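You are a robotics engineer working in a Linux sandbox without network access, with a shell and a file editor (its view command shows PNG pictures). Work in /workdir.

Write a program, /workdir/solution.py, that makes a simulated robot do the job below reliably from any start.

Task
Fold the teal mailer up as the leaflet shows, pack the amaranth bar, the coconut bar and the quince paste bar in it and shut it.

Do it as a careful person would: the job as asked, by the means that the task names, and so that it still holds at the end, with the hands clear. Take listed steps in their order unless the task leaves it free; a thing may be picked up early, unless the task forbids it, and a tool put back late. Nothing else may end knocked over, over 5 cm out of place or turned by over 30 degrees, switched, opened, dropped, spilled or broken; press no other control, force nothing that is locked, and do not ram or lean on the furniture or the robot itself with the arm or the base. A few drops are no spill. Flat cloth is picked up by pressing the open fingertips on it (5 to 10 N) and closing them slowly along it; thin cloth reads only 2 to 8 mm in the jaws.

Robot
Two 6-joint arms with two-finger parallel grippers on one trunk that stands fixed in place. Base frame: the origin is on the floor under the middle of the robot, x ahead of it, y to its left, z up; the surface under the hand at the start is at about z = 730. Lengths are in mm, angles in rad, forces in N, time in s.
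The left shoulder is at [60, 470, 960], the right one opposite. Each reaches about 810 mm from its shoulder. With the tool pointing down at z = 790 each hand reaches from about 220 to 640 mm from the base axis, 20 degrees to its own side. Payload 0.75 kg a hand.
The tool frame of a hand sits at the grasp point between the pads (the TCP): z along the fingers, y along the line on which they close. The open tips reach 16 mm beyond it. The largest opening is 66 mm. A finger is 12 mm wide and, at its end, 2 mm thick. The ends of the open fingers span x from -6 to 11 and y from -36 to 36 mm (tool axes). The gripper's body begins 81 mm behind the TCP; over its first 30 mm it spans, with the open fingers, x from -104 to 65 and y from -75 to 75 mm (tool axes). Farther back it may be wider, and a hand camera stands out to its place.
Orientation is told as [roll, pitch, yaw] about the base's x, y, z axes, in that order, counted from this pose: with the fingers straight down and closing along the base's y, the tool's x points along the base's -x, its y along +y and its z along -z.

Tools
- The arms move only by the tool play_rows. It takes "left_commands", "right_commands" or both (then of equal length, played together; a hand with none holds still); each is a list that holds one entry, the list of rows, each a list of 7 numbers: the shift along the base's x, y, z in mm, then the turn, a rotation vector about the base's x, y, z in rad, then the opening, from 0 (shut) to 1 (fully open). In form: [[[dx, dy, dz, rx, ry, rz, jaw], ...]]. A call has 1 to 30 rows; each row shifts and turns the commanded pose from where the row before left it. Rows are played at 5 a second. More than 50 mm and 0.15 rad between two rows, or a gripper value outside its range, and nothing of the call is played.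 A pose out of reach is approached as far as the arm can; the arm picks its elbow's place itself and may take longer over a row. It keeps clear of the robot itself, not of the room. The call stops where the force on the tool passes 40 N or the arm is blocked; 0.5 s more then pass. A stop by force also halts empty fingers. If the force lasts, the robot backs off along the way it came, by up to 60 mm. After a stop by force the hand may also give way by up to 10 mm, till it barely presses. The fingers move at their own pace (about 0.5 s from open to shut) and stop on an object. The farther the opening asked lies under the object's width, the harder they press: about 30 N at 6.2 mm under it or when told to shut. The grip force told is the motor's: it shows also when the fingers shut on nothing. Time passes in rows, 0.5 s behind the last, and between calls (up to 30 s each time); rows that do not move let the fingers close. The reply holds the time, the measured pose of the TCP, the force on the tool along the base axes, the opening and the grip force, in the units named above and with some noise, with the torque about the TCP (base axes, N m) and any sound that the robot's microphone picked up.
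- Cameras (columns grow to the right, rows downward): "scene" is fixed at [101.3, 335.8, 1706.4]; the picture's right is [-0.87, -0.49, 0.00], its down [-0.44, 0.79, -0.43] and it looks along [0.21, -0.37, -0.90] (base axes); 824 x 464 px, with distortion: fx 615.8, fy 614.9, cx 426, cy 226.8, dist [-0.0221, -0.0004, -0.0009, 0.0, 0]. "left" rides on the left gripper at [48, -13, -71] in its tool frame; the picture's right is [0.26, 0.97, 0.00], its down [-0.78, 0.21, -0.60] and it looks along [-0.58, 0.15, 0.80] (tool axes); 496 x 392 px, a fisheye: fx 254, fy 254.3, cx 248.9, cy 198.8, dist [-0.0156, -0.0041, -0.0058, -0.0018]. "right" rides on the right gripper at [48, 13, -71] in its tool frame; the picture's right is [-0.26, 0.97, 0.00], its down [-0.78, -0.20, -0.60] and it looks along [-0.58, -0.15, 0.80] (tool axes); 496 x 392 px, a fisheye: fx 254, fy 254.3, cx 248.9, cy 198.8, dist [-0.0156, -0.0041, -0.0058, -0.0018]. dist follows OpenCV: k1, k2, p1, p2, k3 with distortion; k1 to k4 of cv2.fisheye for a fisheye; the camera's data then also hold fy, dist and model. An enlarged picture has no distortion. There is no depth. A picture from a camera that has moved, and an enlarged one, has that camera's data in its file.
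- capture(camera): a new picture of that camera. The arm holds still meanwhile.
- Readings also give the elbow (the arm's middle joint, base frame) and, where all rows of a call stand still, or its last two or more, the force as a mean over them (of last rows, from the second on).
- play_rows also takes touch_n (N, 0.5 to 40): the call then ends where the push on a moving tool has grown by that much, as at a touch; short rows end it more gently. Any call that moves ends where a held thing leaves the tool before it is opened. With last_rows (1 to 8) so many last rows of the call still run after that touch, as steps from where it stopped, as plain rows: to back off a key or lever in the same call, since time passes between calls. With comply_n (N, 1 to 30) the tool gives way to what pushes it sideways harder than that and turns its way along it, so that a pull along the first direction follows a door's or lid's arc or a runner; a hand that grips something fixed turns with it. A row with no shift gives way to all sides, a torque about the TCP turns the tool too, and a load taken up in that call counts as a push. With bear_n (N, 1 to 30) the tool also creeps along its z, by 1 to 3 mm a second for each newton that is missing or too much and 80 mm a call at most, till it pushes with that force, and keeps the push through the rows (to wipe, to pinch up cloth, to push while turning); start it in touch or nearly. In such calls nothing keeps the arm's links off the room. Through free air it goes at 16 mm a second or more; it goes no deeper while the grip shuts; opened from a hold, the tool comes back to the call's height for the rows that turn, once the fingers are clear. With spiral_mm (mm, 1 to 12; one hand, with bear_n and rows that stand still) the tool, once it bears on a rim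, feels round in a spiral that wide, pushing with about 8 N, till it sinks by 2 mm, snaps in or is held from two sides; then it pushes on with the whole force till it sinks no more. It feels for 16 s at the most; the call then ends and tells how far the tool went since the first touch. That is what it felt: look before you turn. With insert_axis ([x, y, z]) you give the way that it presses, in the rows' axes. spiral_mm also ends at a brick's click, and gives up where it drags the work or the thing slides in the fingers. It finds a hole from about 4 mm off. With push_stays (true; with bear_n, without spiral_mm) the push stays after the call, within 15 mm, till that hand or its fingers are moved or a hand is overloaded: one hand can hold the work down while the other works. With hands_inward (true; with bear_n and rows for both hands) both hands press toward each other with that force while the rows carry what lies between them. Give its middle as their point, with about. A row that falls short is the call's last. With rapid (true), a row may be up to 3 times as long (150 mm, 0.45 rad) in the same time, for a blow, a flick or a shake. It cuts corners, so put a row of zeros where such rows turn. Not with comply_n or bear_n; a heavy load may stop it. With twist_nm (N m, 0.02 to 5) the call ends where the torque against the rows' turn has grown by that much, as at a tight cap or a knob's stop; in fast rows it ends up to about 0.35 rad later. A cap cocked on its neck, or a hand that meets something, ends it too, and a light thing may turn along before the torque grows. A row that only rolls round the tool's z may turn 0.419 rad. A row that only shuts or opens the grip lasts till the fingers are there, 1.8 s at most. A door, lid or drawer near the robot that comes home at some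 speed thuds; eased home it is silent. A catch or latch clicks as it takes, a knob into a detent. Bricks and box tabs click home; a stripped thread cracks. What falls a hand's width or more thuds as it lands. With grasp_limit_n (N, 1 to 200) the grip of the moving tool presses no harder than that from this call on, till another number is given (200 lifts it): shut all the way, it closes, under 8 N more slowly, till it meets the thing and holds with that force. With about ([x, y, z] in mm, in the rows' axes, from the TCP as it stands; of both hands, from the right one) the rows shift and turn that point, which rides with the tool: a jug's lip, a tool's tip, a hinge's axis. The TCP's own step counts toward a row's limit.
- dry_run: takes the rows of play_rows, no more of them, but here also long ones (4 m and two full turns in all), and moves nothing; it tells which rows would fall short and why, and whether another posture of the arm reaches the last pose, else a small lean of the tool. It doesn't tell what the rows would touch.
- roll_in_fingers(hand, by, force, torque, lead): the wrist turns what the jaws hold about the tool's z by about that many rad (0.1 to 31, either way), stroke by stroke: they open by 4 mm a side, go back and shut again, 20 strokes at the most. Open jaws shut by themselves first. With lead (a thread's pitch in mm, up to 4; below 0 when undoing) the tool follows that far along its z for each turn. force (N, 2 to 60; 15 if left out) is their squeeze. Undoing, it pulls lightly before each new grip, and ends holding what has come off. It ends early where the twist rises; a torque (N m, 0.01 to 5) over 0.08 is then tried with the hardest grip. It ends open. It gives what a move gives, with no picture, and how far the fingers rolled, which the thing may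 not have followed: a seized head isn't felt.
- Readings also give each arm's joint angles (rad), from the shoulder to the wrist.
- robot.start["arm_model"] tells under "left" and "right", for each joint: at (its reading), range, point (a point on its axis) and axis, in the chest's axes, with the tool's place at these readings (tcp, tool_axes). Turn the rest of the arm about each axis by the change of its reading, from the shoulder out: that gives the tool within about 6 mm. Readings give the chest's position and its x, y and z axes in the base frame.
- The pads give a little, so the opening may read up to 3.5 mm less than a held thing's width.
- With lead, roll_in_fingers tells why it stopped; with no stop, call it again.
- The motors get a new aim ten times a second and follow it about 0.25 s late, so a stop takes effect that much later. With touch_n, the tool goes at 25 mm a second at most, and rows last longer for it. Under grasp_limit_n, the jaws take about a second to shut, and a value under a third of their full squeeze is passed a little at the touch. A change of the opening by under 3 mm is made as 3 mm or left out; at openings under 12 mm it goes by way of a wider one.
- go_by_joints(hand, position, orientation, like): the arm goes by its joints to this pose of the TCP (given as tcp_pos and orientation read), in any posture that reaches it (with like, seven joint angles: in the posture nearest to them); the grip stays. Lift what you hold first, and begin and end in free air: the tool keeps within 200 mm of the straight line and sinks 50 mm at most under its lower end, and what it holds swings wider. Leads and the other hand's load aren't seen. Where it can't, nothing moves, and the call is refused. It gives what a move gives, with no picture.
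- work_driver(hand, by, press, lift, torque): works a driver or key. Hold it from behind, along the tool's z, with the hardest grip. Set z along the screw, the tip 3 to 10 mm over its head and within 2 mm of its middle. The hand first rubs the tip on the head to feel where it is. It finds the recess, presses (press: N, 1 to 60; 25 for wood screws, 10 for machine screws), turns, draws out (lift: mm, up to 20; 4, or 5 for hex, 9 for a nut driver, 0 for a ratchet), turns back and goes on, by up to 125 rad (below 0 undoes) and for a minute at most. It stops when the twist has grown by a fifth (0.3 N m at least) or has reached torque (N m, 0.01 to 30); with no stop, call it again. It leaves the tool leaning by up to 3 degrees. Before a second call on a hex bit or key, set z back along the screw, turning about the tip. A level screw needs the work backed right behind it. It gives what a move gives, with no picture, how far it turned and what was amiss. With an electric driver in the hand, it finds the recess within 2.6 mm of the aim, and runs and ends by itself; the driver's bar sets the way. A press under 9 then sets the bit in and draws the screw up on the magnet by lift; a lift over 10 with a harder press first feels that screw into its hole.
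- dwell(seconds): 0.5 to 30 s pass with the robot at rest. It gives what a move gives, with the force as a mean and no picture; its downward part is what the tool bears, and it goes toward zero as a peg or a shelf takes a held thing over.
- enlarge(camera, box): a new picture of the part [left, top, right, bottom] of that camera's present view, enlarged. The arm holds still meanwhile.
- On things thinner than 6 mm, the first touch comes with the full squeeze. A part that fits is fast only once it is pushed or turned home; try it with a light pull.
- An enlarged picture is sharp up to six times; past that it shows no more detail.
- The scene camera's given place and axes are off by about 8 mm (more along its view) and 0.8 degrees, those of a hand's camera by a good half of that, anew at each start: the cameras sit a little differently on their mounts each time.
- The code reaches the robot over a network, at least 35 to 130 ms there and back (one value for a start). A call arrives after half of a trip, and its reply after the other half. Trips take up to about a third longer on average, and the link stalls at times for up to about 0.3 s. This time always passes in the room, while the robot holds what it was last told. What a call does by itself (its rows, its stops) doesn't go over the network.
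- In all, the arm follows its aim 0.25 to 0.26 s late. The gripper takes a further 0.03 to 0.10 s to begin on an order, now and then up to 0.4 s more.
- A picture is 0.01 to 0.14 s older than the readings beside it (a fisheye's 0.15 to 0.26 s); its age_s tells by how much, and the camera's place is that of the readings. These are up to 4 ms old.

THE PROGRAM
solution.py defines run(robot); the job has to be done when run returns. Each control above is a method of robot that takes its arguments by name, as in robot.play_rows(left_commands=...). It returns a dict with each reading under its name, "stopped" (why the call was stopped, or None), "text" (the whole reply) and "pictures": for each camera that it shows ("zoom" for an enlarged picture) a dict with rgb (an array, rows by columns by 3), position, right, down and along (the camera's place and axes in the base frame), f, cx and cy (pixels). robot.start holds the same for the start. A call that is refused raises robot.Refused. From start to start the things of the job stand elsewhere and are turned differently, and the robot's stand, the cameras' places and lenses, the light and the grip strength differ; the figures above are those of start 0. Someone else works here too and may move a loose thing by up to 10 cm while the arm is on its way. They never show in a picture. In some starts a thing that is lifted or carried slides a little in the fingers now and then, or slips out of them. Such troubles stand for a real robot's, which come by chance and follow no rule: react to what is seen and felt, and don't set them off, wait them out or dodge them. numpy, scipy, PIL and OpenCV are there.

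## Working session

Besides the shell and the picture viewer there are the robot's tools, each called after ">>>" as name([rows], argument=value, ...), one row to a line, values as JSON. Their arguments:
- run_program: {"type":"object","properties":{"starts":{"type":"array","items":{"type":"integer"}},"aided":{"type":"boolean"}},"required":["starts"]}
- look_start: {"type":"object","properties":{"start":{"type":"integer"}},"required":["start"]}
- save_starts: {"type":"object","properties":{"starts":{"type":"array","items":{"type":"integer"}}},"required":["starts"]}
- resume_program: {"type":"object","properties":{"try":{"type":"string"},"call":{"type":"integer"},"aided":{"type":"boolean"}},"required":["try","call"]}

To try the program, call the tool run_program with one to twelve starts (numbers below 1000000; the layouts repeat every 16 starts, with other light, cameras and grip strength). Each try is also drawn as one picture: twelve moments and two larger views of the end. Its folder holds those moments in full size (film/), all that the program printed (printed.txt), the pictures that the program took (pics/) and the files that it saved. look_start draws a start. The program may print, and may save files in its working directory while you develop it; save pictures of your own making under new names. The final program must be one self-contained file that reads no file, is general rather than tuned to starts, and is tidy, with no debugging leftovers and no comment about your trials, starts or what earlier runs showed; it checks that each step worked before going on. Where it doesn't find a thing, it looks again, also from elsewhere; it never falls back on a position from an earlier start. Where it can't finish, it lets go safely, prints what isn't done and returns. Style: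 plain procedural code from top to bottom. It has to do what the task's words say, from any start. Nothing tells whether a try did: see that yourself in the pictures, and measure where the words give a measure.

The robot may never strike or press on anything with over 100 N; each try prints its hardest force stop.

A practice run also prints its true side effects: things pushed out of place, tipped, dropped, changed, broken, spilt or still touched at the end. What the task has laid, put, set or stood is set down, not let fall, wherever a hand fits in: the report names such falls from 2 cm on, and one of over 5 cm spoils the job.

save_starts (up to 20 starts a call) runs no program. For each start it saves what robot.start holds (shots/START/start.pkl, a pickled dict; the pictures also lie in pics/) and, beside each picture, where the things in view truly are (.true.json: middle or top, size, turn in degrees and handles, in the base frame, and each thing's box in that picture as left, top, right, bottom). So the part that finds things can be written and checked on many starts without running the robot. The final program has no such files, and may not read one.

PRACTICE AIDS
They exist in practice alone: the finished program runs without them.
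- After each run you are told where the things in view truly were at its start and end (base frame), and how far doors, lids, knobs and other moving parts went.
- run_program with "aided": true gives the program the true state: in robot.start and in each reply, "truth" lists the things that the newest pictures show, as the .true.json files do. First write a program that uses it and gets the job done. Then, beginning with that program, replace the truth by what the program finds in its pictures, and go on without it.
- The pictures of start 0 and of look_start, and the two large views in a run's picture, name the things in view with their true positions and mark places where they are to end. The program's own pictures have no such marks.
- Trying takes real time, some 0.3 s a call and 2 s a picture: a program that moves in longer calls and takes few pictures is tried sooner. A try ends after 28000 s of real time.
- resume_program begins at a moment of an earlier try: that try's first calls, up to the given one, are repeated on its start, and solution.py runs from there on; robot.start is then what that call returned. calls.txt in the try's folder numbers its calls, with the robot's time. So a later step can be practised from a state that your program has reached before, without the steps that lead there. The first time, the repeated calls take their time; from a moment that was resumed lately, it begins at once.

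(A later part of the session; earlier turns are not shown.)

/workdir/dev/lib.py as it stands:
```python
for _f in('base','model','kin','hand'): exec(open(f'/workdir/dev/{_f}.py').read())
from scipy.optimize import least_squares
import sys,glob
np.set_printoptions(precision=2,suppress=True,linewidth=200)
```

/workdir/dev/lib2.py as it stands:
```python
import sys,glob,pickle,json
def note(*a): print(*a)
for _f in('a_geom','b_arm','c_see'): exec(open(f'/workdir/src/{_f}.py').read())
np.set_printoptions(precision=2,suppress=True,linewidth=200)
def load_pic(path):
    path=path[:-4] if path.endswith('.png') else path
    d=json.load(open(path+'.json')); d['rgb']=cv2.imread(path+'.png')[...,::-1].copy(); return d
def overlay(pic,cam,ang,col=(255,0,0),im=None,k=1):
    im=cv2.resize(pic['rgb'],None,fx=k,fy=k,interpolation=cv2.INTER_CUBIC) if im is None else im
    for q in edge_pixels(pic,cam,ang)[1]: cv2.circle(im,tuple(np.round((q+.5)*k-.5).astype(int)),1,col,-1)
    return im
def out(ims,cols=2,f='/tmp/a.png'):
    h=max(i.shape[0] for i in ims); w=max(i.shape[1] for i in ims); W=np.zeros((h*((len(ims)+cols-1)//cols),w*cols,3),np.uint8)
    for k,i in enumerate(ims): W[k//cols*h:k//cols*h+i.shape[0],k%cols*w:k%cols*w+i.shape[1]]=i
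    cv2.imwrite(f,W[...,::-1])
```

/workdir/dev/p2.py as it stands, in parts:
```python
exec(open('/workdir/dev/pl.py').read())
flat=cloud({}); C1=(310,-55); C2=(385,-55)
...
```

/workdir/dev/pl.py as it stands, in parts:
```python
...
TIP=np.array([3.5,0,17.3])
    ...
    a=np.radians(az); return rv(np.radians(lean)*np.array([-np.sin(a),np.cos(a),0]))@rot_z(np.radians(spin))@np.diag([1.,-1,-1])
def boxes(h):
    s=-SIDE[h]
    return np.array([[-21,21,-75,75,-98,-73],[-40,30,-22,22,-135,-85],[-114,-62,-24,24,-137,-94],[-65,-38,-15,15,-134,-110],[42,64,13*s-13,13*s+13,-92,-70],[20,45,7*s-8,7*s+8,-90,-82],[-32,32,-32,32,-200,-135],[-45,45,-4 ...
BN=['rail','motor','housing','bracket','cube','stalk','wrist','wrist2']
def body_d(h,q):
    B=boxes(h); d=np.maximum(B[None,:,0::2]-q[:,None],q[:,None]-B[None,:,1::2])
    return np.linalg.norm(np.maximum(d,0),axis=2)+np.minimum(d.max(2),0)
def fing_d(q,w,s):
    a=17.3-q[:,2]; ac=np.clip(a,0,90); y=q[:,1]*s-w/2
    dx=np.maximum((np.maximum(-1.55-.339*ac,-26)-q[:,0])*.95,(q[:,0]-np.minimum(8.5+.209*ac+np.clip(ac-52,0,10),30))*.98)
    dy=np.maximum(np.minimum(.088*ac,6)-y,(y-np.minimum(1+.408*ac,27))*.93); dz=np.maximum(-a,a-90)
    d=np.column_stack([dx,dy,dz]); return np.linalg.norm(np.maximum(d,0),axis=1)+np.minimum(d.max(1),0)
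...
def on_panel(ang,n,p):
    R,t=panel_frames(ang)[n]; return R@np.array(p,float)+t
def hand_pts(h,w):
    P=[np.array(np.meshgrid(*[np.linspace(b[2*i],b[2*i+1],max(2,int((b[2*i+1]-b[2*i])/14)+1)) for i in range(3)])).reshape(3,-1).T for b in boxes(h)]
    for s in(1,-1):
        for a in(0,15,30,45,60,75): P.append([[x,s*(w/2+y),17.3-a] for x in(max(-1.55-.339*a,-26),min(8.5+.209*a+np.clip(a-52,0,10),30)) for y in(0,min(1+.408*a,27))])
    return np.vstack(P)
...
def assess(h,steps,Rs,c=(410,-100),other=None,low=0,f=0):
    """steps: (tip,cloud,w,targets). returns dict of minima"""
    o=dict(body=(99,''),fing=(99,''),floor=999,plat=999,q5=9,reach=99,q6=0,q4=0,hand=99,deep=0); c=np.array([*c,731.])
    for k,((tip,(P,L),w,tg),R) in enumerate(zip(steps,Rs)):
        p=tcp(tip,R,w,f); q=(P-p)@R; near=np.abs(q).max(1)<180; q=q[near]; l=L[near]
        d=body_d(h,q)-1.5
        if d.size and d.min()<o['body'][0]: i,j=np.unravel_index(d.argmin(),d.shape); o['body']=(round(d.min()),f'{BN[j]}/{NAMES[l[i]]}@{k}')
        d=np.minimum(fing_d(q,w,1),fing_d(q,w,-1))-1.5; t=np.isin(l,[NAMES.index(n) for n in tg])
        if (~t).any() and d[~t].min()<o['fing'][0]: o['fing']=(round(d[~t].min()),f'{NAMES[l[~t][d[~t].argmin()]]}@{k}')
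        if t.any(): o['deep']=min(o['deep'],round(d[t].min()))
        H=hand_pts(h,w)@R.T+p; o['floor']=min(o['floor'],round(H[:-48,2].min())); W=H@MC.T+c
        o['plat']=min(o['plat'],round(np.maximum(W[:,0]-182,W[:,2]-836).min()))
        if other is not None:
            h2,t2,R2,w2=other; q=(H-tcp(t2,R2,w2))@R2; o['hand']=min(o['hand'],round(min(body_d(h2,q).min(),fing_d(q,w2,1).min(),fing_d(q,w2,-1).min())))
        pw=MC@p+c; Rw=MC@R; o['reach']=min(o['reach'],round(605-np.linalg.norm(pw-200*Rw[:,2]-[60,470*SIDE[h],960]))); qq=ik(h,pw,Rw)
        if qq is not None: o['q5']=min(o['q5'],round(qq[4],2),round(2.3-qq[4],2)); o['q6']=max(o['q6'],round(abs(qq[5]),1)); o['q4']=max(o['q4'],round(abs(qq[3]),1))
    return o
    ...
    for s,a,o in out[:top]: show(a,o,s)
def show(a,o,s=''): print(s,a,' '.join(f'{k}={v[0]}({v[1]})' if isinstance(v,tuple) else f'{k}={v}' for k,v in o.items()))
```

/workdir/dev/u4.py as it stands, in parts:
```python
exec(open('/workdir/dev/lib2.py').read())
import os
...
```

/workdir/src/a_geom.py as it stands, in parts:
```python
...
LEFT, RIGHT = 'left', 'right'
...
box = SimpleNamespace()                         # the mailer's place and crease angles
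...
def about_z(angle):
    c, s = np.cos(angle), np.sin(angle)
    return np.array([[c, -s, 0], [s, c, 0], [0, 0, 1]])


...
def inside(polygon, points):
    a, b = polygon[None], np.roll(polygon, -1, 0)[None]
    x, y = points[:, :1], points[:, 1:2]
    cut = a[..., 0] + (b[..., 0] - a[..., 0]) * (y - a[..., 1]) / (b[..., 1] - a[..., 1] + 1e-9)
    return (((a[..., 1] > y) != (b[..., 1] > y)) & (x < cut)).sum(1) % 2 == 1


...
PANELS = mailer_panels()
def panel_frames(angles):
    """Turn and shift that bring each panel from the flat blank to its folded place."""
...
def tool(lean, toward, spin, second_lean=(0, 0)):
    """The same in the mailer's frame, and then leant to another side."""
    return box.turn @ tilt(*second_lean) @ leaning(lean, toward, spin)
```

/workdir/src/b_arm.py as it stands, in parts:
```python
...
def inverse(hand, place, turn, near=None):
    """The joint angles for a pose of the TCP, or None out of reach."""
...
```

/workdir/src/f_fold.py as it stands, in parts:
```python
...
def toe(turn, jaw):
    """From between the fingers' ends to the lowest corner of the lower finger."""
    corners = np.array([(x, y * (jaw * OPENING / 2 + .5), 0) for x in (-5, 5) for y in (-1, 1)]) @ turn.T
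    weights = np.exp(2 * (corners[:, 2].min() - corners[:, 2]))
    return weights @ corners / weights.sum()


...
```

```bash
cd /workdir; cat > dev/pl2.py <<'E'
exec(open('/workdir/dev/lib2.py').read()); exec(open('/workdir/src/f_fold.py').read())
import itertools
np.set_printoptions(precision=0,suppress=True,linewidth=200)
box.centre=np.zeros(3); box.turn=np.eye(3); box.angles={}
_s=open('/workdir/dev/pl.py').read()
exec(_s[_s.index('def boxes'):_s.index('def _pp')]); exec(_s[_s.index('def hand_pts'):_s.index('def tcp')])
def _pp():
    o={}
    for n,p in PANELS.items():
        poly=p.outline; lo,hi=poly.min(0),poly.max(0); g=np.array(np.meshgrid(np.arange(lo[0]+2,hi[0],8),np.arange(lo[1]+2,hi[1],8))).reshape(2,-1).T; g=g[inside(poly,g)]
        e=[a+(b-a)*t for a,b in zip(poly,np.roll(poly,-1,0)) for t in np.arange(0,1,4/np.linalg.norm(b-a))]
        g=np.vstack([g,e]); o[n]=np.column_stack([g,0*g[:,0]])
    return o
PP=_pp(); NAMES=list(PP)
def cloud(ang):
    T=panel_frames(ang); return np.vstack([PP[n]@T[n][0].T+T[n][1] for n in NAMES]),np.concatenate([[i]*len(PP[n]) for i,n in enumerate(NAMES)])
def T(lean,toward,spin,l2=0,t2=0): return tool(lean,toward,spin,(l2,t2))
def S(p,ang,jaw=0,tg=(),usetoe=True): return (np.array(p,float),cloud(ang),jaw,tg,usetoe)
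MC=about_z(-np.pi/2)
def tcp(p,R,jaw,usetoe=True): return np.array(p,float)-(toe(R,jaw) if usetoe else 0)-R@TIP
def assess(h,steps,Rs,c=(380,-60),other=None):
    o=dict(body=(99,''),fing=(99,''),floor=999,plat=999,q5=9,q2=0,q6=0,q4=0,hand=99,deep=0,ymin=999,ymax=-999); c=np.array([*c,731.])
    if not isinstance(Rs,list): Rs=[Rs]*len(steps)
    for k,((tip,(P,L),jaw,tg,ut),R) in enumerate(zip(steps,Rs)):
        w=jaw*66; p=tcp(tip,R,jaw,ut); q=(P-p)@R; near=np.abs(q).max(1)<200; q=q[near]; l=L[near]
        d=body_d(h,q)-1.5
        if d.size and d.min()<o['body'][0]: i,j=np.unravel_index(d.argmin(),d.shape); o['body']=(round(d.min()),f'{BN[j]}/{NAMES[l[i]]}@{k}')
        d=np.minimum(fing_d(q,w,1),fing_d(q,w,-1))-1.5; t=np.isin(l,[NAMES.index(n) for n in tg])
        if (~t).any() and d[~t].min()<o['fing'][0]: o['fing']=(round(d[~t].min()),f'{NAMES[l[~t][d[~t].argmin()]]}@{k}')
        if t.any(): o['deep']=min(o['deep'],round(d[t].min()))
        H=hand_pts(h,w)@R.T+p; o['floor']=min(o['floor'],round(H[:-48,2].min())); W=H@MC.T+c
        low=W[W[:,2]<780]
        if len(low): o['ymin']=min(o['ymin'],round(low[:,1].min())); o['ymax']=max(o['ymax'],round(low[:,1].max()))
        o['plat']=min(o['plat'],round(np.maximum(W[:,0]-182,W[:,2]-836).min()))
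        if other is not None:
            h2,t2,R2,j2=other; q=(H-tcp(t2,R2,j2))@R2; o['hand']=min(o['hand'],round(min(body_d(h2,q).min(),fing_d(q,j2*66,1).min(),fing_d(q,j2*66,-1).min())))
        qq=inverse(h,MC@p+c,MC@R)
        if qq is None or qq[2]<.4: o['q2']=2
        else: o['q2']=max(o['q2'],round(qq[1],2)); o['q5']=min(o['q5'],round(qq[4],2),round(2.4-qq[4],2)); o['q6']=max(o['q6'],round(abs(qq[5]),1)); o['q4']=max(o['q4'],round(abs(qq[3]),1))
    return o
def score(o,low=15,fing=1.5,deep=99): return min(o['body'][0],o['fing'][0]*fing+8,o['floor']-low+10,o['plat'],(1.22-o['q2'])*200,(o['q5']-.25)*100,(2.9-o['q6'])*50,(2.8-o['q4'])*50,o['hand']-10,(o['deep']+deep)*5+10)
def search(h,steps,*grids,top=5,low=15,fing=1.5,deep=99,**kw):
    out=[]
    for g in itertools.product(*grids):
        o=assess(h,steps,T(*g),**kw); out.append((round(score(o,low,fing,deep)),g,o))
    out.sort(key=lambda v:-v[0])
    for s,a,o in out[:top]: show(a,o,s)
def show(a,o,s=''): print(s,a,' '.join(f'{k}={v[0]}({v[1]})' if isinstance(v,tuple) else f'{k}={v}' for k,v in o.items()))
SP=range(-180,180,30)
E
cat > dev/p3.py <<'E'
exec(open('/workdir/dev/pl2.py').read())
base={'tuck':104}
def lidtoe(a,x,lam=10,phi=18,s=18):
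    b=np.radians(max(a+lam,90-phi)); return on_panel('lid',(x,211,-1.5),{'back':a,'lid':lam})-s*np.array([0,np.cos(b),np.sin(b)])
print('S1 holder for back to 68')
st=[S((-25,-10,1.5),{**base,'back':a,'lid':12},0,('floor',)) for a in(0,45,68)]
search(LEFT,st,(25,32),(180,200,220),SP,c=(285,-60),top=3)
H=(LEFT,(-25,-10,1.5),T(28,190,-70),0)
show('hold',assess(LEFT,st,H[2],c=(285,-60)))
st=[S(lidtoe(a,30),{**base,'back':a,'lid':10},1,('lid','tuck')) for a in(10,45,68)]
show('push',assess(RIGHT,st,T(25,0,180,18,90),c=(285,-60),other=H))
print('S2 front'); base={'tuck':104,'back':32,'lid':5}
def ft(a,x): return on_panel('front',(x,np.interp(a,[10,50],[-108,-97]),-1.5),{'front':a})
for hp,px in(((-15,35,1.5),40),((-30,35,1.5),45)):
    st=[S(hp,{**base,'front':a},0,('floor',)) for a in(0,90,130,172)]
    search(LEFT,st,(25,35),(160,180),SP,top=3)
    for sp in(-90,180,150,0):
      H=(LEFT,hp,T(32,170,sp),0); show(('hold',sp),assess(LEFT,st,H[2]))
      A=(0,50,90,130,172); st2=[S(ft(a,px),{**base,'front':a},1,('front',)) for a in A]
      show('   push',assess(RIGHT,st2,[T(25,0,180,np.interp(a,[60,170],[12,30]),-90) for a in A],other=H))
print('S2 back'); base={'tuck':104,'front':90}
hp=(-160,0,1.5); st=[S(hp,{**base,'back':a,'lid':12},0,('left inner','left top','left outer')) for a in(30,60,90,115,140)]
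search(LEFT,st,(20,28),(180,),SP,top=3); H=(LEFT,hp,T(25,180,-90),0); show('hold',assess(LEFT,st,H[2]))
for x in (0,30):
    A=(30,60,90,115,140); st2=[S(lidtoe(a,x,5,8),{**base,'back':a,'lid':5},1,('lid','tuck')) for a in A]
    show('push',assess(RIGHT,st2,T(28,0,180,8,90),other=H))
E
python3 dev/p3.py
```

```text
S1 holder for back to 68
14 (25, 180, -30) body=14(rail/lid@2) fing=32(front@0) floor=56 plat=17 q5=0.46 q2=0.76 q6=1.8 q4=0.5 hand=99 deep=0 ymin=-43 ymax=18
13 (25, 180, 150) body=15(rail/tuck@2) fing=32(front@0) floor=55 plat=13 q5=0.47 q2=0.76 q6=1.3 q4=0.4 hand=99 deep=0 ymin=-44 ymax=18
11 (25, 180, -180) body=11(rail/left wing@2) fing=36(front@0) floor=57 plat=18 q5=0.48 q2=0.76 q6=0.8 q4=0.4 hand=99 deep=0 ymin=-44 ymax=9
 hold body=-11(housing/left wing@2) fing=29(front@0) floor=45 plat=24 q5=0.31 q2=0.73 q6=1.1 q4=0.4 hand=99 deep=0 ymin=-39 ymax=75
 push body=33(rail/tuck@0) fing=20(right wing@0) floor=80 plat=122 q5=1.11 q2=0.91 q6=2.1 q4=0.6 hand=49 deep=0 ymin=-112 ymax=-81
S2 front
22 (25, 160, 120) body=27(rail/left front ear@2) fing=14(back@3) floor=56 plat=134 q5=1.03 q2=1.11 q6=2.0 q4=0.4 hand=99 deep=0 ymin=-53 ymax=8
21 (25, 180, -180) body=21(rail/front@1) fing=13(back@0) floor=57 plat=158 q5=0.81 q2=1.03 q6=0.9 q4=0.4 hand=99 deep=0 ymin=-54 ymax=-1
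20 (25, 160, 90) body=23(cube/left wing@3) fing=14(back@3) floor=52 plat=128 q5=1.01 q2=1.09 q6=2.5 q4=0.5 hand=99 deep=0 ymin=-46 ymax=1
 ('hold', -90) body=-8(housing/tuck@3) fing=12(back@3) floor=37 plat=177 q5=0.81 q2=1.03 q6=0.4 q4=0.6 hand=99 deep=0 ymin=-46 ymax=66
    push body=56(rail/right outer@4) fing=6(floor@4) floor=51 plat=26 q5=0.07 q2=0.57 q6=2.2 q4=2.6 hand=36 deep=-3 ymin=-154 ymax=-91
 ('hold', 180) body=16(rail/lid@3) fing=12(back@0) floor=47 plat=166 q5=0.82 q2=1.04 q6=1.1 q4=0.6 hand=99 deep=0 ymin=-54 ymax=49
    push body=56(rail/right outer@4) fing=6(floor@4) floor=51 plat=26 q5=0.07 q2=0.57 q6=2.2 q4=2.6 hand=18 deep=-3 ymin=-154 ymax=-91
 ('hold', 150) body=15(rail/left front ear@2) fing=13(back@0) floor=43 plat=162 q5=0.81 q2=1.03 q6=1.6 q4=0.6 hand=99 deep=0 ymin=-53 ymax=52
    push body=56(rail/right outer@4) fing=6(floor@4) floor=51 plat=26 q5=0.07 q2=0.57 q6=2.2 q4=2.6 hand=1 deep=-3 ymin=-154 ymax=-91
 ('hold', 0) body=13(rail/left wing@0) fing=12(back@0) floor=35 plat=166 q5=0.81 q2=1.03 q6=2.0 q4=0.6 hand=99 deep=0 ymin=-54 ymax=116
    push body=56(rail/right outer@4) fing=6(floor@4) floor=51 plat=26 q5=0.07 q2=0.57 q6=2.2 q4=2.6 hand=43 deep=-3 ymin=-154 ymax=-91
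28 (25, 160, 120) body=28(cube/left wing@3) fing=14(back@3) floor=56 plat=134 q5=0.99 q2=1.06 q6=2.0 q4=0.5 hand=99 deep=0 ymin=-38 ymax=23
23 (25, 160, -30) body=23(rail/tuck@0) fing=12(back@0) floor=54 plat=170 q5=1.0 q2=1.07 q6=1.6 q4=0.5 hand=99 deep=0 ymin=-38 ymax=22
23 (25, 160, 150) body=23(rail/tuck@0) fing=13(back@3) floor=56 plat=167 q5=1.01 q2=1.07 q6=1.5 q4=0.5 hand=99 deep=0 ymin=-40 ymax=22
 ('hold', -90) body=0(housing/left wing@3) fing=12(back@3) floor=37 plat=177 q5=0.78 q2=0.99 q6=0.4 q4=0.7 hand=99 deep=0 ymin=-31 ymax=81
    push body=56(rail/right outer@4) fing=6(floor@4) floor=51 plat=26 q5=0.06 q2=0.56 q6=2.1 q4=2.7 hand=50 deep=-3 ymin=-159 ymax=-96
 ('hold', 180) body=16(rail/left wing@0) fing=12(back@0) floor=47 plat=166 q5=0.8 q2=1.0 q6=1.2 q4=0.6 hand=99 deep=0 ymin=-39 ymax=64
    push body=56(rail/right outer@4) fing=6(floor@4) floor=51 plat=26 q5=0.06 q2=0.56 q6=2.1 q4=2.7 hand=35 deep=-3 ymin=-159 ymax=-96
 ('hold', 150) body=21(rail/left front ear@2) fing=13(back@3) floor=43 plat=162 q5=0.78 q2=0.99 q6=1.7 q4=0.6 hand=99 deep=0 ymin=-38 ymax=67
    push body=56(rail/right outer@4) fing=6(floor@4) floor=51 plat=26 q5=0.06 q2=0.56 q6=2.1 q4=2.7 hand=19 deep=-3 ymin=-159 ymax=-96
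 ('hold', 0) body=13(rail/left wing@0) fing=12(back@0) floor=35 plat=166 q5=0.78 q2=0.99 q6=2.0 q4=0.7 hand=99 deep=0 ymin=-39 ymax=131
    push body=56(rail/right outer@4) fing=6(floor@4) floor=51 plat=26 q5=0.06 q2=0.56 q6=2.1 q4=2.7 hand=63 deep=-3 ymin=-159 ymax=-96
S2 back
25 (28, 180, 30) body=29(cube/left wing@2) fing=32(left back ear@4) floor=48 plat=121 q5=0.5 q2=0.66 q6=2.1 q4=0.9 hand=99 deep=0 ymin=92 ymax=249
24 (28, 180, 150) body=25(rail/left wing@2) fing=33(left back ear@4) floor=50 plat=116 q5=0.49 q2=0.65 q6=2.1 q4=0.8 hand=99 deep=0 ymin=92 ymax=155
23 (28, 180, 0) body=23(cube/left wing@3) fing=31(left back ear@4) floor=47 plat=123 q5=0.5 q2=0.66 q6=1.5 q4=0.9 hand=99 deep=0 ymin=91 ymax=252
 hold body=7(rail/left wing@3) fing=34(left back ear@4) floor=52 plat=138 q5=0.52 q2=0.67 q6=0.1 q4=0.7 hand=99 deep=0 ymin=99 ymax=148
 push body=23(rail/tuck@0) fing=28(front@4) floor=114 plat=53 q5=0.66 q2=1.06 q6=2.0 q4=0.7 hand=99 deep=0 ymin=999 ymax=-999
 push body=36(rail/tuck@0) fing=19(right wing@0) floor=114 plat=53 q5=0.65 q2=0.98 q6=2.0 q4=0.7 hand=99 deep=0 ymin=999 ymax=-999
```

```bash
cd /workdir; cat > dev/p3.py <<'E'
exec(open('/workdir/dev/pl2.py').read())
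print('S2 front'); base={'tuck':104,'back':32,'lid':5}
def ft(a,x): return on_panel('front',(x,np.interp(a,[10,50],[-108,-97]),-1.5),{'front':a})
for hp,px in(((-25,35,1.5),40),):
    st=[S(hp,{**base,'front':a},0,('floor',)) for a in(0,90,130,172)]
    for hh in((28,165,-30),(28,170,-60),(28,160,120)):
      H=(LEFT,hp,T(*hh),0); show(('hold',hh),assess(LEFT,st,H[2]))
      A=(0,50,90,130,172); st2=[S(ft(a,px),{**base,'front':a},1,('front',)) for a in A]
      for sl,sp in((0,180),(10,180),(0,0),(8,0)):
        show(('   push',sl,sp),assess(RIGHT,st2,[T(sl,0,sp,np.interp(a,[60,170],[14,24]),-90) for a in A],other=H))
E
python3 dev/p3.py
```

```text
S2 front
 ('hold', (28, 165, -30)) body=24(rail/left front ear@2) fing=12(back@0) floor=46 plat=168 q5=0.91 q2=1.04 q6=1.6 q4=0.5 hand=99 deep=0 ymin=-43 ymax=112
 ('   push', 0, 180) body=76(rail/front@1) fing=6(floor@4) floor=73 plat=22 q5=0.63 q2=0.66 q6=3.0 q4=0.6 hand=4 deep=-3 ymin=-120 ymax=-86
 ('   push', 10, 180) body=72(rail/front@2) fing=6(floor@4) floor=69 plat=21 q5=0.38 q2=0.61 q6=3.0 q4=0.6 hand=14 deep=-3 ymin=-131 ymax=-89
 ('   push', 0, 0) body=74(cube/front@2) fing=6(floor@4) floor=73 plat=22 q5=0.65 q2=0.67 q6=0.3 q4=0.6 hand=16 deep=-3 ymin=-114 ymax=-80
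 ('   push', 8, 0) body=68(cube/front@2) fing=6(floor@4) floor=71 plat=21 q5=0.45 q2=0.63 q6=0.4 q4=0.6 hand=23 deep=-3 ymin=-129 ymax=-82
 ('hold', (28, 170, -60)) body=3(housing/left wing@3) fing=13(back@0) floor=48 plat=183 q5=0.83 q2=1.01 q6=1.0 q4=0.5 hand=99 deep=0 ymin=-40 ymax=73
 ('   push', 0, 180) body=76(rail/front@1) fing=6(floor@4) floor=73 plat=22 q5=0.63 q2=0.66 q6=3.0 q4=0.6 hand=5 deep=-3 ymin=-120 ymax=-86
 ('   push', 10, 180) body=72(rail/front@2) fing=6(floor@4) floor=69 plat=21 q5=0.38 q2=0.61 q6=3.0 q4=0.6 hand=15 deep=-3 ymin=-131 ymax=-89
 ('   push', 0, 0) body=74(cube/front@2) fing=6(floor@4) floor=73 plat=22 q5=0.65 q2=0.67 q6=0.3 q4=0.6 hand=6 deep=-3 ymin=-114 ymax=-80
 ('   push', 8, 0) body=68(cube/front@2) fing=6(floor@4) floor=71 plat=21 q5=0.45 q2=0.63 q6=0.4 q4=0.6 hand=17 deep=-3 ymin=-129 ymax=-82
 ('hold', (28, 160, 120)) body=24(cube/left wing@0) fing=14(back@3) floor=51 plat=136 q5=0.97 q2=1.06 q6=2.1 q4=0.5 hand=99 deep=0 ymin=-41 ymax=20
 ('   push', 0, 180) body=76(rail/front@1) fing=6(floor@4) floor=73 plat=22 q5=0.63 q2=0.66 q6=3.0 q4=0.6 hand=-7 deep=-3 ymin=-120 ymax=-86
 ('   push', 10, 180) body=72(rail/front@2) fing=6(floor@4) floor=69 plat=21 q5=0.38 q2=0.61 q6=3.0 q4=0.6 hand=3 deep=-3 ymin=-131 ymax=-89
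 ('   push', 0, 0) body=74(cube/front@2) fing=6(floor@4) floor=73 plat=22 q5=0.65 q2=0.67 q6=0.3 q4=0.6 hand=-21 deep=-3 ymin=-114 ymax=-80
 ('   push', 8, 0) body=68(cube/front@2) fing=6(floor@4) floor=71 plat=21 q5=0.45 q2=0.63 q6=0.4 q4=0.6 hand=-21 deep=-3 ymin=-129 ymax=-82
```

```bash
cd /workdir; ls; ls src dev; wc -l src/*.py dev/*.py; cat dev/mk.sh; cat src/a_geom.py
```

```text
__pycache__
dev
geo.py
pics
runs
shots
show.py
solution.py
src
start0
dev:
base.py
cal_all.pkl
e1.py
e10.py
e2.py
e3.py
e4.py
e5.py
e6.py
e7.py
e8.py
e9.py
exp.py
f1.py
f2.py
f3.py
hand.py
harness.py
kin.py
lay.py
lg.sh
lib.py
lib2.py
mk.sh
model.py
mont.py
mot.py
mot2.py
p1.py
p2.py
p3.py
pl.py
pl2.py
rect.png
rect.py
rect2.py
t1.py
t10.py
t11.py
t2.py
t3.py
t4.py
t5.py
t6.py
t7.py
t8.py
t9.py
u1.py
u2.py
u3.py
u4.py

src:
a_geom.py
b_arm.py
c_see.py
d_track.py
e_drag.py
f_fold.py
   153 src/a_geom.py
   236 src/b_arm.py
   191 src/c_see.py
   194 src/d_track.py
    81 src/e_drag.py
    32 src/f_fold.py
    66 dev/base.py
    15 dev/e1.py
    19 dev/e10.py
    14 dev/e2.py
    21 dev/e3.py
    10 dev/e4.py
    18 dev/e5.py
    15 dev/e6.py
    17 dev/e7.py
    24 dev/e8.py
    20 dev/e9.py
    42 dev/exp.py
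     2 dev/f1.py
    34 dev/f2.py
    33 dev/f3.py
    37 dev/hand.py
    53 dev/harness.py
    28 dev/kin.py
    13 dev/lay.py
     4 dev/lib.py
    15 dev/lib2.py
    77 dev/model.py
    13 dev/mont.py
   134 dev/mot.py
    47 dev/mot2.py
    15 dev/p1.py
    23 dev/p2.py
    10 dev/p3.py
    63 dev/pl.py
    49 dev/pl2.py
    21 dev/rect.py
    21 dev/rect2.py
    14 dev/t1.py
    14 dev/t10.py
    17 dev/t11.py
    17 dev/t2.py
    56 dev/t3.py
    14 dev/t4.py
    22 dev/t5.py
     5 dev/t6.py
    11 dev/t7.py
    29 dev/t8.py
    10 dev/t9.py
     9 dev/u1.py
    21 dev/u2.py
     6 dev/u3.py
    31 dev/u4.py
  2136 total
cd /workdir; cat src/[a-y]_*.py dev/harness.py dev/$1.py > solution.py; python3 -m py_compile solution.py
import time
from types import SimpleNamespace

import cv2
import numpy as np
from scipy.optimize import least_squares
from scipy.spatial.transform import Rotation

LEFT, RIGHT = 'left', 'right'
SIDE = {LEFT: 1, RIGHT: -1}
UP = np.array([0., 0., 1.])

world = SimpleNamespace()                       # robot, newest reply, scene camera
box = SimpleNamespace()                         # the mailer's place and crease angles
arms = {hand: SimpleNamespace() for hand in SIDE}


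class GiveUp(Exception):
    """A step can't be finished."""


# ---------------------------------------------------------------- geometry

def unit(v):
    return np.asarray(v, float) / np.linalg.norm(v)


def turn_by(vector):
    return cv2.Rodrigues(np.asarray(vector, float))[0]


def turn_of(matrix):
    return Rotation.from_matrix(matrix).as_rotvec()


def about_y(angle):
    c, s = np.cos(angle), np.sin(angle)
    return np.array([[c, 0, s], [0, 1, 0], [-s, 0, c]])


def about_z(angle):
    c, s = np.cos(angle), np.sin(angle)
    return np.array([[c, -s, 0], [s, c, 0], [0, 0, 1]])


def heading(matrix):
    return np.arctan2(matrix[1, 0], matrix[0, 0])


def inside(polygon, points):
    a, b = polygon[None], np.roll(polygon, -1, 0)[None]
    x, y = points[:, :1], points[:, 1:2]
    cut = a[..., 0] + (b[..., 0] - a[..., 0]) * (y - a[..., 1]) / (b[..., 1] - a[..., 1] + 1e-9)
    return (((a[..., 1] > y) != (b[..., 1] > y)) & (x < cut)).sum(1) % 2 == 1


# ---------------------------------------------------------------- the mailer
# The mailer's frame lies in the middle of its floor: x to the right wall, y to the lid, z up.

HALF_CARD = 1.5


def mailer_panels():
    """Each panel's parent, a point on its crease, the crease's direction and its flat outline."""
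    def mirrored(half):
        return half + [(-x, y) for x, y in half[::-1]]

    table = {
        'floor': (None, (0, 0), (0, 0), mirrored([(83.3, -51.5), (83.3, 51.5)])),
        'front': ('floor', (0, -51.5), (-1, 0), mirrored(
            [(1, -99.2), (6, -100.8), (9.4, -104.4), (11.2, -110.1), (80.3, -110.1), (80.3, -51.5)])),
        'back': ('floor', (0, 51.5), (1, 0), mirrored([(80.3, 51.5), (80.3, 110.6)])),
        'lid': ('back', (0, 110.6), (1, 0), mirrored([(72.6, 110.6), (72.6, 210)])),
        'tuck': ('lid', (0, 210), (1, 0), mirrored(
            [(67.5, 210), (67.5, 241.4), (65.9, 249.3), (61, 256.6), (54.2, 261.2), (45.7, 262.9)]))}
    for hand, side in SIDE.items():
        for name, parent, crease, outline in (
                ('outer', 'floor', 83.3,
                 [(83.3, -51.6), (89, -53), (142.4, -53), (142.4, 53), (89, 53), (83.3, 51.6)]),
                ('top', hand + ' outer', 142.4, [(142.4, -48.7), (149.2, -48.4), (149.2, 48.4), (142.4, 48.7)]),
                ('inner', hand + ' top', 149.2, [(149.2, -48.4), (205.6, -45.5), (205.6, 45.5), (149.2, 48.4)]),
                ('front ear', 'front', 79.9,
                 [(79.9, -108), (101.8, -106.8), (127, -92.4), (127, -59), (122.8, -54.7), (79.9, -54.7)]),
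                ('back ear', 'back', 79.9,
                 [(79.9, 54.7), (122.8, 54.7), (127, 59), (127, 92.4), (101.8, 106.8), (79.9, 108)]),
                ('wing', 'lid', 72.1,
                 [(72.1, 113.4), (80, 114.4), (85.8, 116.7), (96.6, 123.6), (105.8, 132.6), (114, 143),
                  (121.9, 155.6), (121.9, 186), (72.1, 204.2)])):
            table[f'{hand} {name}'] = (parent, (-side * crease, 0), (0, side),
                                       [(-side * x, y) for x, y in outline][::-side])
    return {name: SimpleNamespace(parent=parent, pivot=np.array([*pivot, 0.]), axis=np.array([*axis, 0.]),
                                  outline=np.array(outline, float))
            for name, (parent, pivot, axis, outline) in table.items()}


PANELS = mailer_panels()


def panel_frames(angles):
    """Turn and shift that bring each panel from the flat blank to its folded place."""
    frames = {None: (np.eye(3), np.zeros(3))}
    for name, panel in PANELS.items():
        fold = turn_by(panel.axis * np.radians(angles.get(name, 0)))
        turn, shift = frames[panel.parent]
        frames[name] = (turn @ fold, turn @ (panel.pivot - fold @ panel.pivot) + shift)
    del frames[None]
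    return frames


def cut_edges():
    """Points along the blank's outline: their panel's number, place and outward direction."""
    found = []
    for number, panel in enumerate(PANELS.values()):
        for a, b in zip(panel.outline, np.roll(panel.outline, -1, 0)):
            count = int(np.linalg.norm(b - a) / 4.5)
            along = unit(b - a)
            found += [(number, *(a + (b - a) * (i + .5) / count), 0, along[1], -along[0], 0) for i in range(count)]
    found = np.array(found)
    free = ~np.any([inside(panel.outline, found[:, 1:3] + .8 * found[:, 4:6]) for panel in PANELS.values()], 0)
    return found[free, 0].astype(int), found[free, 1:4], found[free, 4:7]


EDGE_PANEL, EDGE_POINT, EDGE_OUT = cut_edges()


def at(x, y, z):
    """A point of the mailer's frame in the base frame."""
    return box.centre + box.turn @ [x, y, z]


def in_box(point):
    return (point - box.centre) @ box.turn


def on_panel(name, point, angles=None):
    """Where a point of the flat blank is now, or would be with some crease angles changed."""
    turn, shift = panel_frames({**box.angles, **(angles or {})})[name]
    return at(*(turn @ np.asarray(point, float) + shift))


def tilt(lean, toward):
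    side = np.radians(toward)
    return turn_by(np.radians(lean) * np.array([-np.sin(side), np.cos(side), 0]))


def leaning(lean, toward, spin):
    """Fingers down, the camera on the side `spin`, the wrist leant to the side `toward` (degrees)."""
    return tilt(lean, toward) @ about_z(np.radians(spin)) @ np.diag([1., -1, -1])


def tool(lean, toward, spin, second_lean=(0, 0)):
    """The same in the mailer's frame, and then leant to another side."""
    return box.turn @ tilt(*second_lean) @ leaning(lean, toward, spin)
```

```bash
cd /workdir; cat src/b_arm.py
```

```text
# ---------------------------------------------------------------- the arms

DOWN = np.diag([-1., 1., -1.])                  # the tool's axes at orientation zero
TIP = np.array([3.5, 0, 17.3])                  # between the fingers' ends, in the tool frame
OPENING = 66.
LINKS = np.array([(0, 0, 0), (60, 0, 300), (0, 0, 0), (0, 0, 300), (0, 0, 0), (0, 0, 200.)])
STIFFNESS = np.array([240, 265, 227, 60, 80, 20.])              # N m per rad
FRICTION = np.array([3.5, 17.3, 7.8, 4.6, 4.9, 5.8]) * 1e-3     # how far a moving joint trails for it
SHOULDER_STOP, ELBOW_STRAIGHT = 1.215, .3
ERROR_SPREAD = np.array([.02, .02, .02, .04, .04, .04, 4, 4, 3, 1.5, 1.5, 1.5])


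def shoulder(hand):
    return np.array([60., 470 * SIDE[hand], 960])


def forward(hand, joints):
    place, turn = shoulder(hand), np.eye(3)
    for number, (angle, link) in enumerate(zip(joints, LINKS)):
        turn = turn @ (about_y(angle) if number in (1, 2, 4) else about_z(-SIDE[hand] * angle))
        place = place + turn @ link
    return place, turn


def inverse(hand, place, turn, near=None):
    """The joint angles for a pose of the TCP, or None out of reach."""
    side, upper, bend = SIDE[hand], np.hypot(60, 300), np.arctan2(60, 300)
    wrist = place - 200 * turn[:, 2] - shoulder(hand)
    span = np.linalg.norm(wrist)
    if span > upper + 299.5:
        return None
    swing = np.arctan2(wrist[1], wrist[0])
    lift = (np.arctan2(np.hypot(*wrist[:2]), wrist[2]) - bend
            - np.arccos(np.clip((upper ** 2 + span ** 2 - 300 ** 2) / (2 * upper * span), -1, 1)))
    elbow = np.pi + bend - np.arccos(np.clip((upper ** 2 + 300 ** 2 - span ** 2) / (600 * upper), -1, 1))
    rest = (about_z(swing) @ about_y(lift + elbow)).T @ turn
    postures = [np.array([-side * swing, lift, elbow, -side * np.arctan2(g * rest[1, 2], g * rest[0, 2]),
                          g * np.arccos(np.clip(rest[2, 2], -1, 1)),
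                          -side * np.arctan2(g * rest[2, 1], -g * rest[2, 0])]) for g in (1, -1)]
    return postures[0] if near is None else min(postures, key=lambda q: np.abs(q - near)[3:5].sum())


def read_pose(hand):
    reply = world.reply
    return (np.array(reply[hand + '_tcp_pos'], float),
            Rotation.from_euler('xyz', reply[hand + '_orientation']).as_matrix() @ DOWN)


def read_joints(hand):
    told = np.delete(np.array(world.reply[hand + '_joint angles'], float), 2)
    exact = inverse(hand, *read_pose(hand), told)
    return told if exact is None else exact


def tip_at(hand, joints, errors=None):
    """The fingertips' true pose at these readings, given the arm's measured errors."""
    errors = arms[hand].errors if errors is None else errors
    place, turn = forward(hand, joints + errors[:6])
    return place + errors[6:9] + turn @ (errors[9:] + TIP), turn


def tip_pose(hand, joints=None):
    place, turn = tip_at(hand, read_joints(hand) if joints is None else joints)
    return place + arms[hand].offset, turn


def joints_for(hand, tip, turn, near=None):
    arm = arms[hand]
    joints = inverse(hand, tip - arm.offset - arm.errors[6:9] - turn @ (arm.errors[9:] + TIP), turn, near)
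    if joints is None or joints[1] - arm.errors[1] > SHOULDER_STOP or joints[2] - arm.errors[2] < ELBOW_STRAIGHT:
        raise GiveUp(f'a place is out of the {hand} arm\'s reach')
    return joints - arm.errors[:6]


def giving(joints, work):
    """How far the soft joints give under the load whose work (N m) at a posture is `work`."""
    return np.array([work(joints + nudge) - work(joints) for nudge in 1e-5 * np.eye(6)]) / 1e-5 / STIFFNESS


def leads(hand, joints):
    """How far the command has to be ahead of each joint, when it rises and when it falls."""
    def weight(q):
        place, turn = forward(hand, q)
        return 3.01 * np.cos(q[1]) - .6 * np.sin(q[1]) + .00525 * place[2] - .606 * turn[2, 2] - .019 * turn[2, 0]

    sag = giving(joints, weight)
    return sag + np.outer([1, -1], FRICTION + .22 * np.abs(sag)) + arms[hand].extra_leads


def trail(hand):
    """How far the commanded joints are ahead of the read ones."""
    joints = read_joints(hand)
    commanded = inverse(hand, *arms[hand].command, joints)
    return leads(hand, joints).mean(0) if commanded is None else commanded - joints


def anchor(hand):
    """Plan on from where the arm has really got to, without load."""
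    arm = arms[hand]
    arm.joints = arm.aim = read_joints(hand)
    arm.travelled, arm.push = np.zeros(6), np.zeros(3)
    rising, falling = leads(hand, arm.joints)
    arm.slack = np.clip((trail(hand) - falling) / (rising - falling), 0, 1)


def row_to(hand, joints, jaw, push):
    """The rows to one posture: each joint's command is led by its friction, its sag and the push."""
    arm = arms[hand]
    aim = joints + (giving(joints, lambda q: tip_at(hand, q)[0] @ push / 1000) if push.any() else 0)
    change = aim - arm.aim
    moves = np.abs(change) > .0012
    arm.slack = np.where(moves, change > 0, arm.slack)
    arm.travelled = np.where(moves, change + arm.travelled * (change * arm.travelled > 0), arm.travelled)
    rising, falling = leads(hand, joints)
    place, turn = forward(hand, aim + falling + arm.slack * (rising - falling))
    shift, twist = place - arm.command[0], turn_of(turn @ arm.command[1].T)
    count = int(max(np.linalg.norm(shift) / 48, np.linalg.norm(twist) / .145)) + 1
    arm.command, arm.aim = (place, turn), np.where(moves, aim, arm.aim)
    arm.joints, arm.jaw, arm.push = joints, jaw, push
    return [[*map(float, shift / count), *map(float, twist / count), float(jaw)]] * count


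def rows_to(hand, tip=None, turn=None, jaw=None, push=None, step=10):
    """Rows straight from the planned pose to a new one; what isn't given is kept."""
    arm, rows = arms[hand], []
    (old_tip, old_turn), old_jaw, old_push = tip_pose(hand, arm.joints), arm.jaw, arm.push
    arm.turn = arm.turn if turn is None else turn
    shift = np.zeros(3) if tip is None else tip - old_tip
    twist = turn_of(arm.turn @ old_turn.T)
    opening = 0 if jaw is None else jaw - old_jaw
    load = np.zeros(3) if push is None else push - old_push
    count = int(max(np.linalg.norm(shift) / step, 130 * np.linalg.norm(twist) / step, np.linalg.norm(load) / 4.1)) + 1
    for part in np.arange(1, count + 1) / count:
        joints = joints_for(hand, old_tip + shift * part, turn_by(twist * part) @ old_turn, arm.joints)
        rows += row_to(hand, joints, np.clip(old_jaw + opening * part, 0, 1), old_push + load * part)
    return rows


def command_outright(hand, joints):
    """Go to these joint angles; after it the commanded pose is known, whatever it was before."""
    arm = arms[hand]
    arm.command = forward(hand, joints)
    world.reply = world.robot.go_by_joints(
        hand=hand, position=arm.command[0].tolist(), like=np.insert(joints, 2, 0).tolist(),
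        orientation=Rotation.from_matrix(arm.command[1] @ DOWN).as_euler('xyz').tolist())
    anchor(hand)


def resync(hand):
    """In free air, after a call that has changed the commanded pose by itself."""
    command_outright(hand, read_joints(hand) + leads(hand, read_joints(hand)).mean(0))


def play(rows, **options):
    """Play the rows of one hand or both. False if they were cut short."""
    length = max(map(len, rows.values()))
    rows = {hand: part + [[0.] * 6 + part[-1][6:]] * (length - len(part)) for hand, part in rows.items()}
    for first in range(0, length, 30):
        reply = world.reply = world.robot.play_rows(
            **{hand + '_commands': [part[first:first + 30]] for hand, part in rows.items()}, **options)
        if reply['stopped'] or 'out of reach' in reply['text']:
            note('CUT', reply['stopped'], [l for l in reply['text'].split('\n') if not l.startswith(('left', 'right', 'chest', 'clock'))])
            for hand in rows:
                arms[hand].command = read_pose(hand)
                anchor(hand)
            return False
    return True


def move(hand, *tips, **how):
    return play({hand: [row for tip in tips or [None] for row in rows_to(hand, tip, **how)]})


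def learn_leads(hand):
    """After a move through free air: how far each joint has trailed in the direction that it went."""
    arm, behind = arms[hand], trail(hand)
    LEADLOG.append((hand, arm.joints, arm.travelled, behind, leads(hand, arm.joints)))
    rising = arm.travelled > 0
    miss = np.clip(behind - np.where(rising, *leads(hand, arm.joints)), -.012, .012) * (np.abs(arm.travelled) > .015)
    arm.extra_leads = arm.extra_leads + miss * np.where([rising, ~rising], .5, .1)
    anchor(hand)


def place_tip(hand, tip, turn=None, jaw=None, tries=2, step=15):
    """Straight through free air, and once more if the tip isn't there."""
    for _ in range(tries):
        anchor(hand)
        move(hand, tip, turn=turn, jaw=jaw, step=step)
        learn_leads(hand)
        if np.linalg.norm(tip_pose(hand)[0] - tip) < 1:
            break


def rows_by_joints(hand, tip, turn, jaw):
    arm = arms[hand]
    anchor(hand)
    start, goal = arm.joints, joints_for(hand, tip, turn)
    count = int(max(np.linalg.norm(tip - tip_pose(hand)[0]) / 40, np.abs(goal - start).max() / .13)) + 1
    arm.turn = turn
    return [row for i in range(count)
            for row in row_to(hand, start + (goal - start) * (i + 1) / count, arm.jaw if jaw is None else jaw, arm.push)]


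def travel(hand, tip, turn, jaw=None):
    """A long way through free air, straight in the joints."""
    travel_both({hand: (tip, turn, jaw)})


def travel_both(goals):
    play({hand: rows_by_joints(hand, *goal) for hand, goal in goals.items()})
    for hand in goals:
        learn_leads(hand)


def touch_down(hand, point, force):
    """Lower the tip onto a level face at this point and press; the height at which it stands."""
    play({hand: rows_to(hand, point, step=6) + rows_to(hand, push=-force * UP)})
    return tip_pose(hand)[0][2]


def lift(hand, height, step=20):
    anchor(hand)
    move(hand, tip_pose(hand)[0] + height * UP, step=step)


def draw_back(hand, length, step=20):
    """Leave along the fingers' own line."""
    anchor(hand)
    tip, turn = tip_pose(hand)
    move(hand, tip - length * turn[:, 2], step=step)


def wait(seconds):
    world.reply = world.robot.dwell(seconds=seconds)
```

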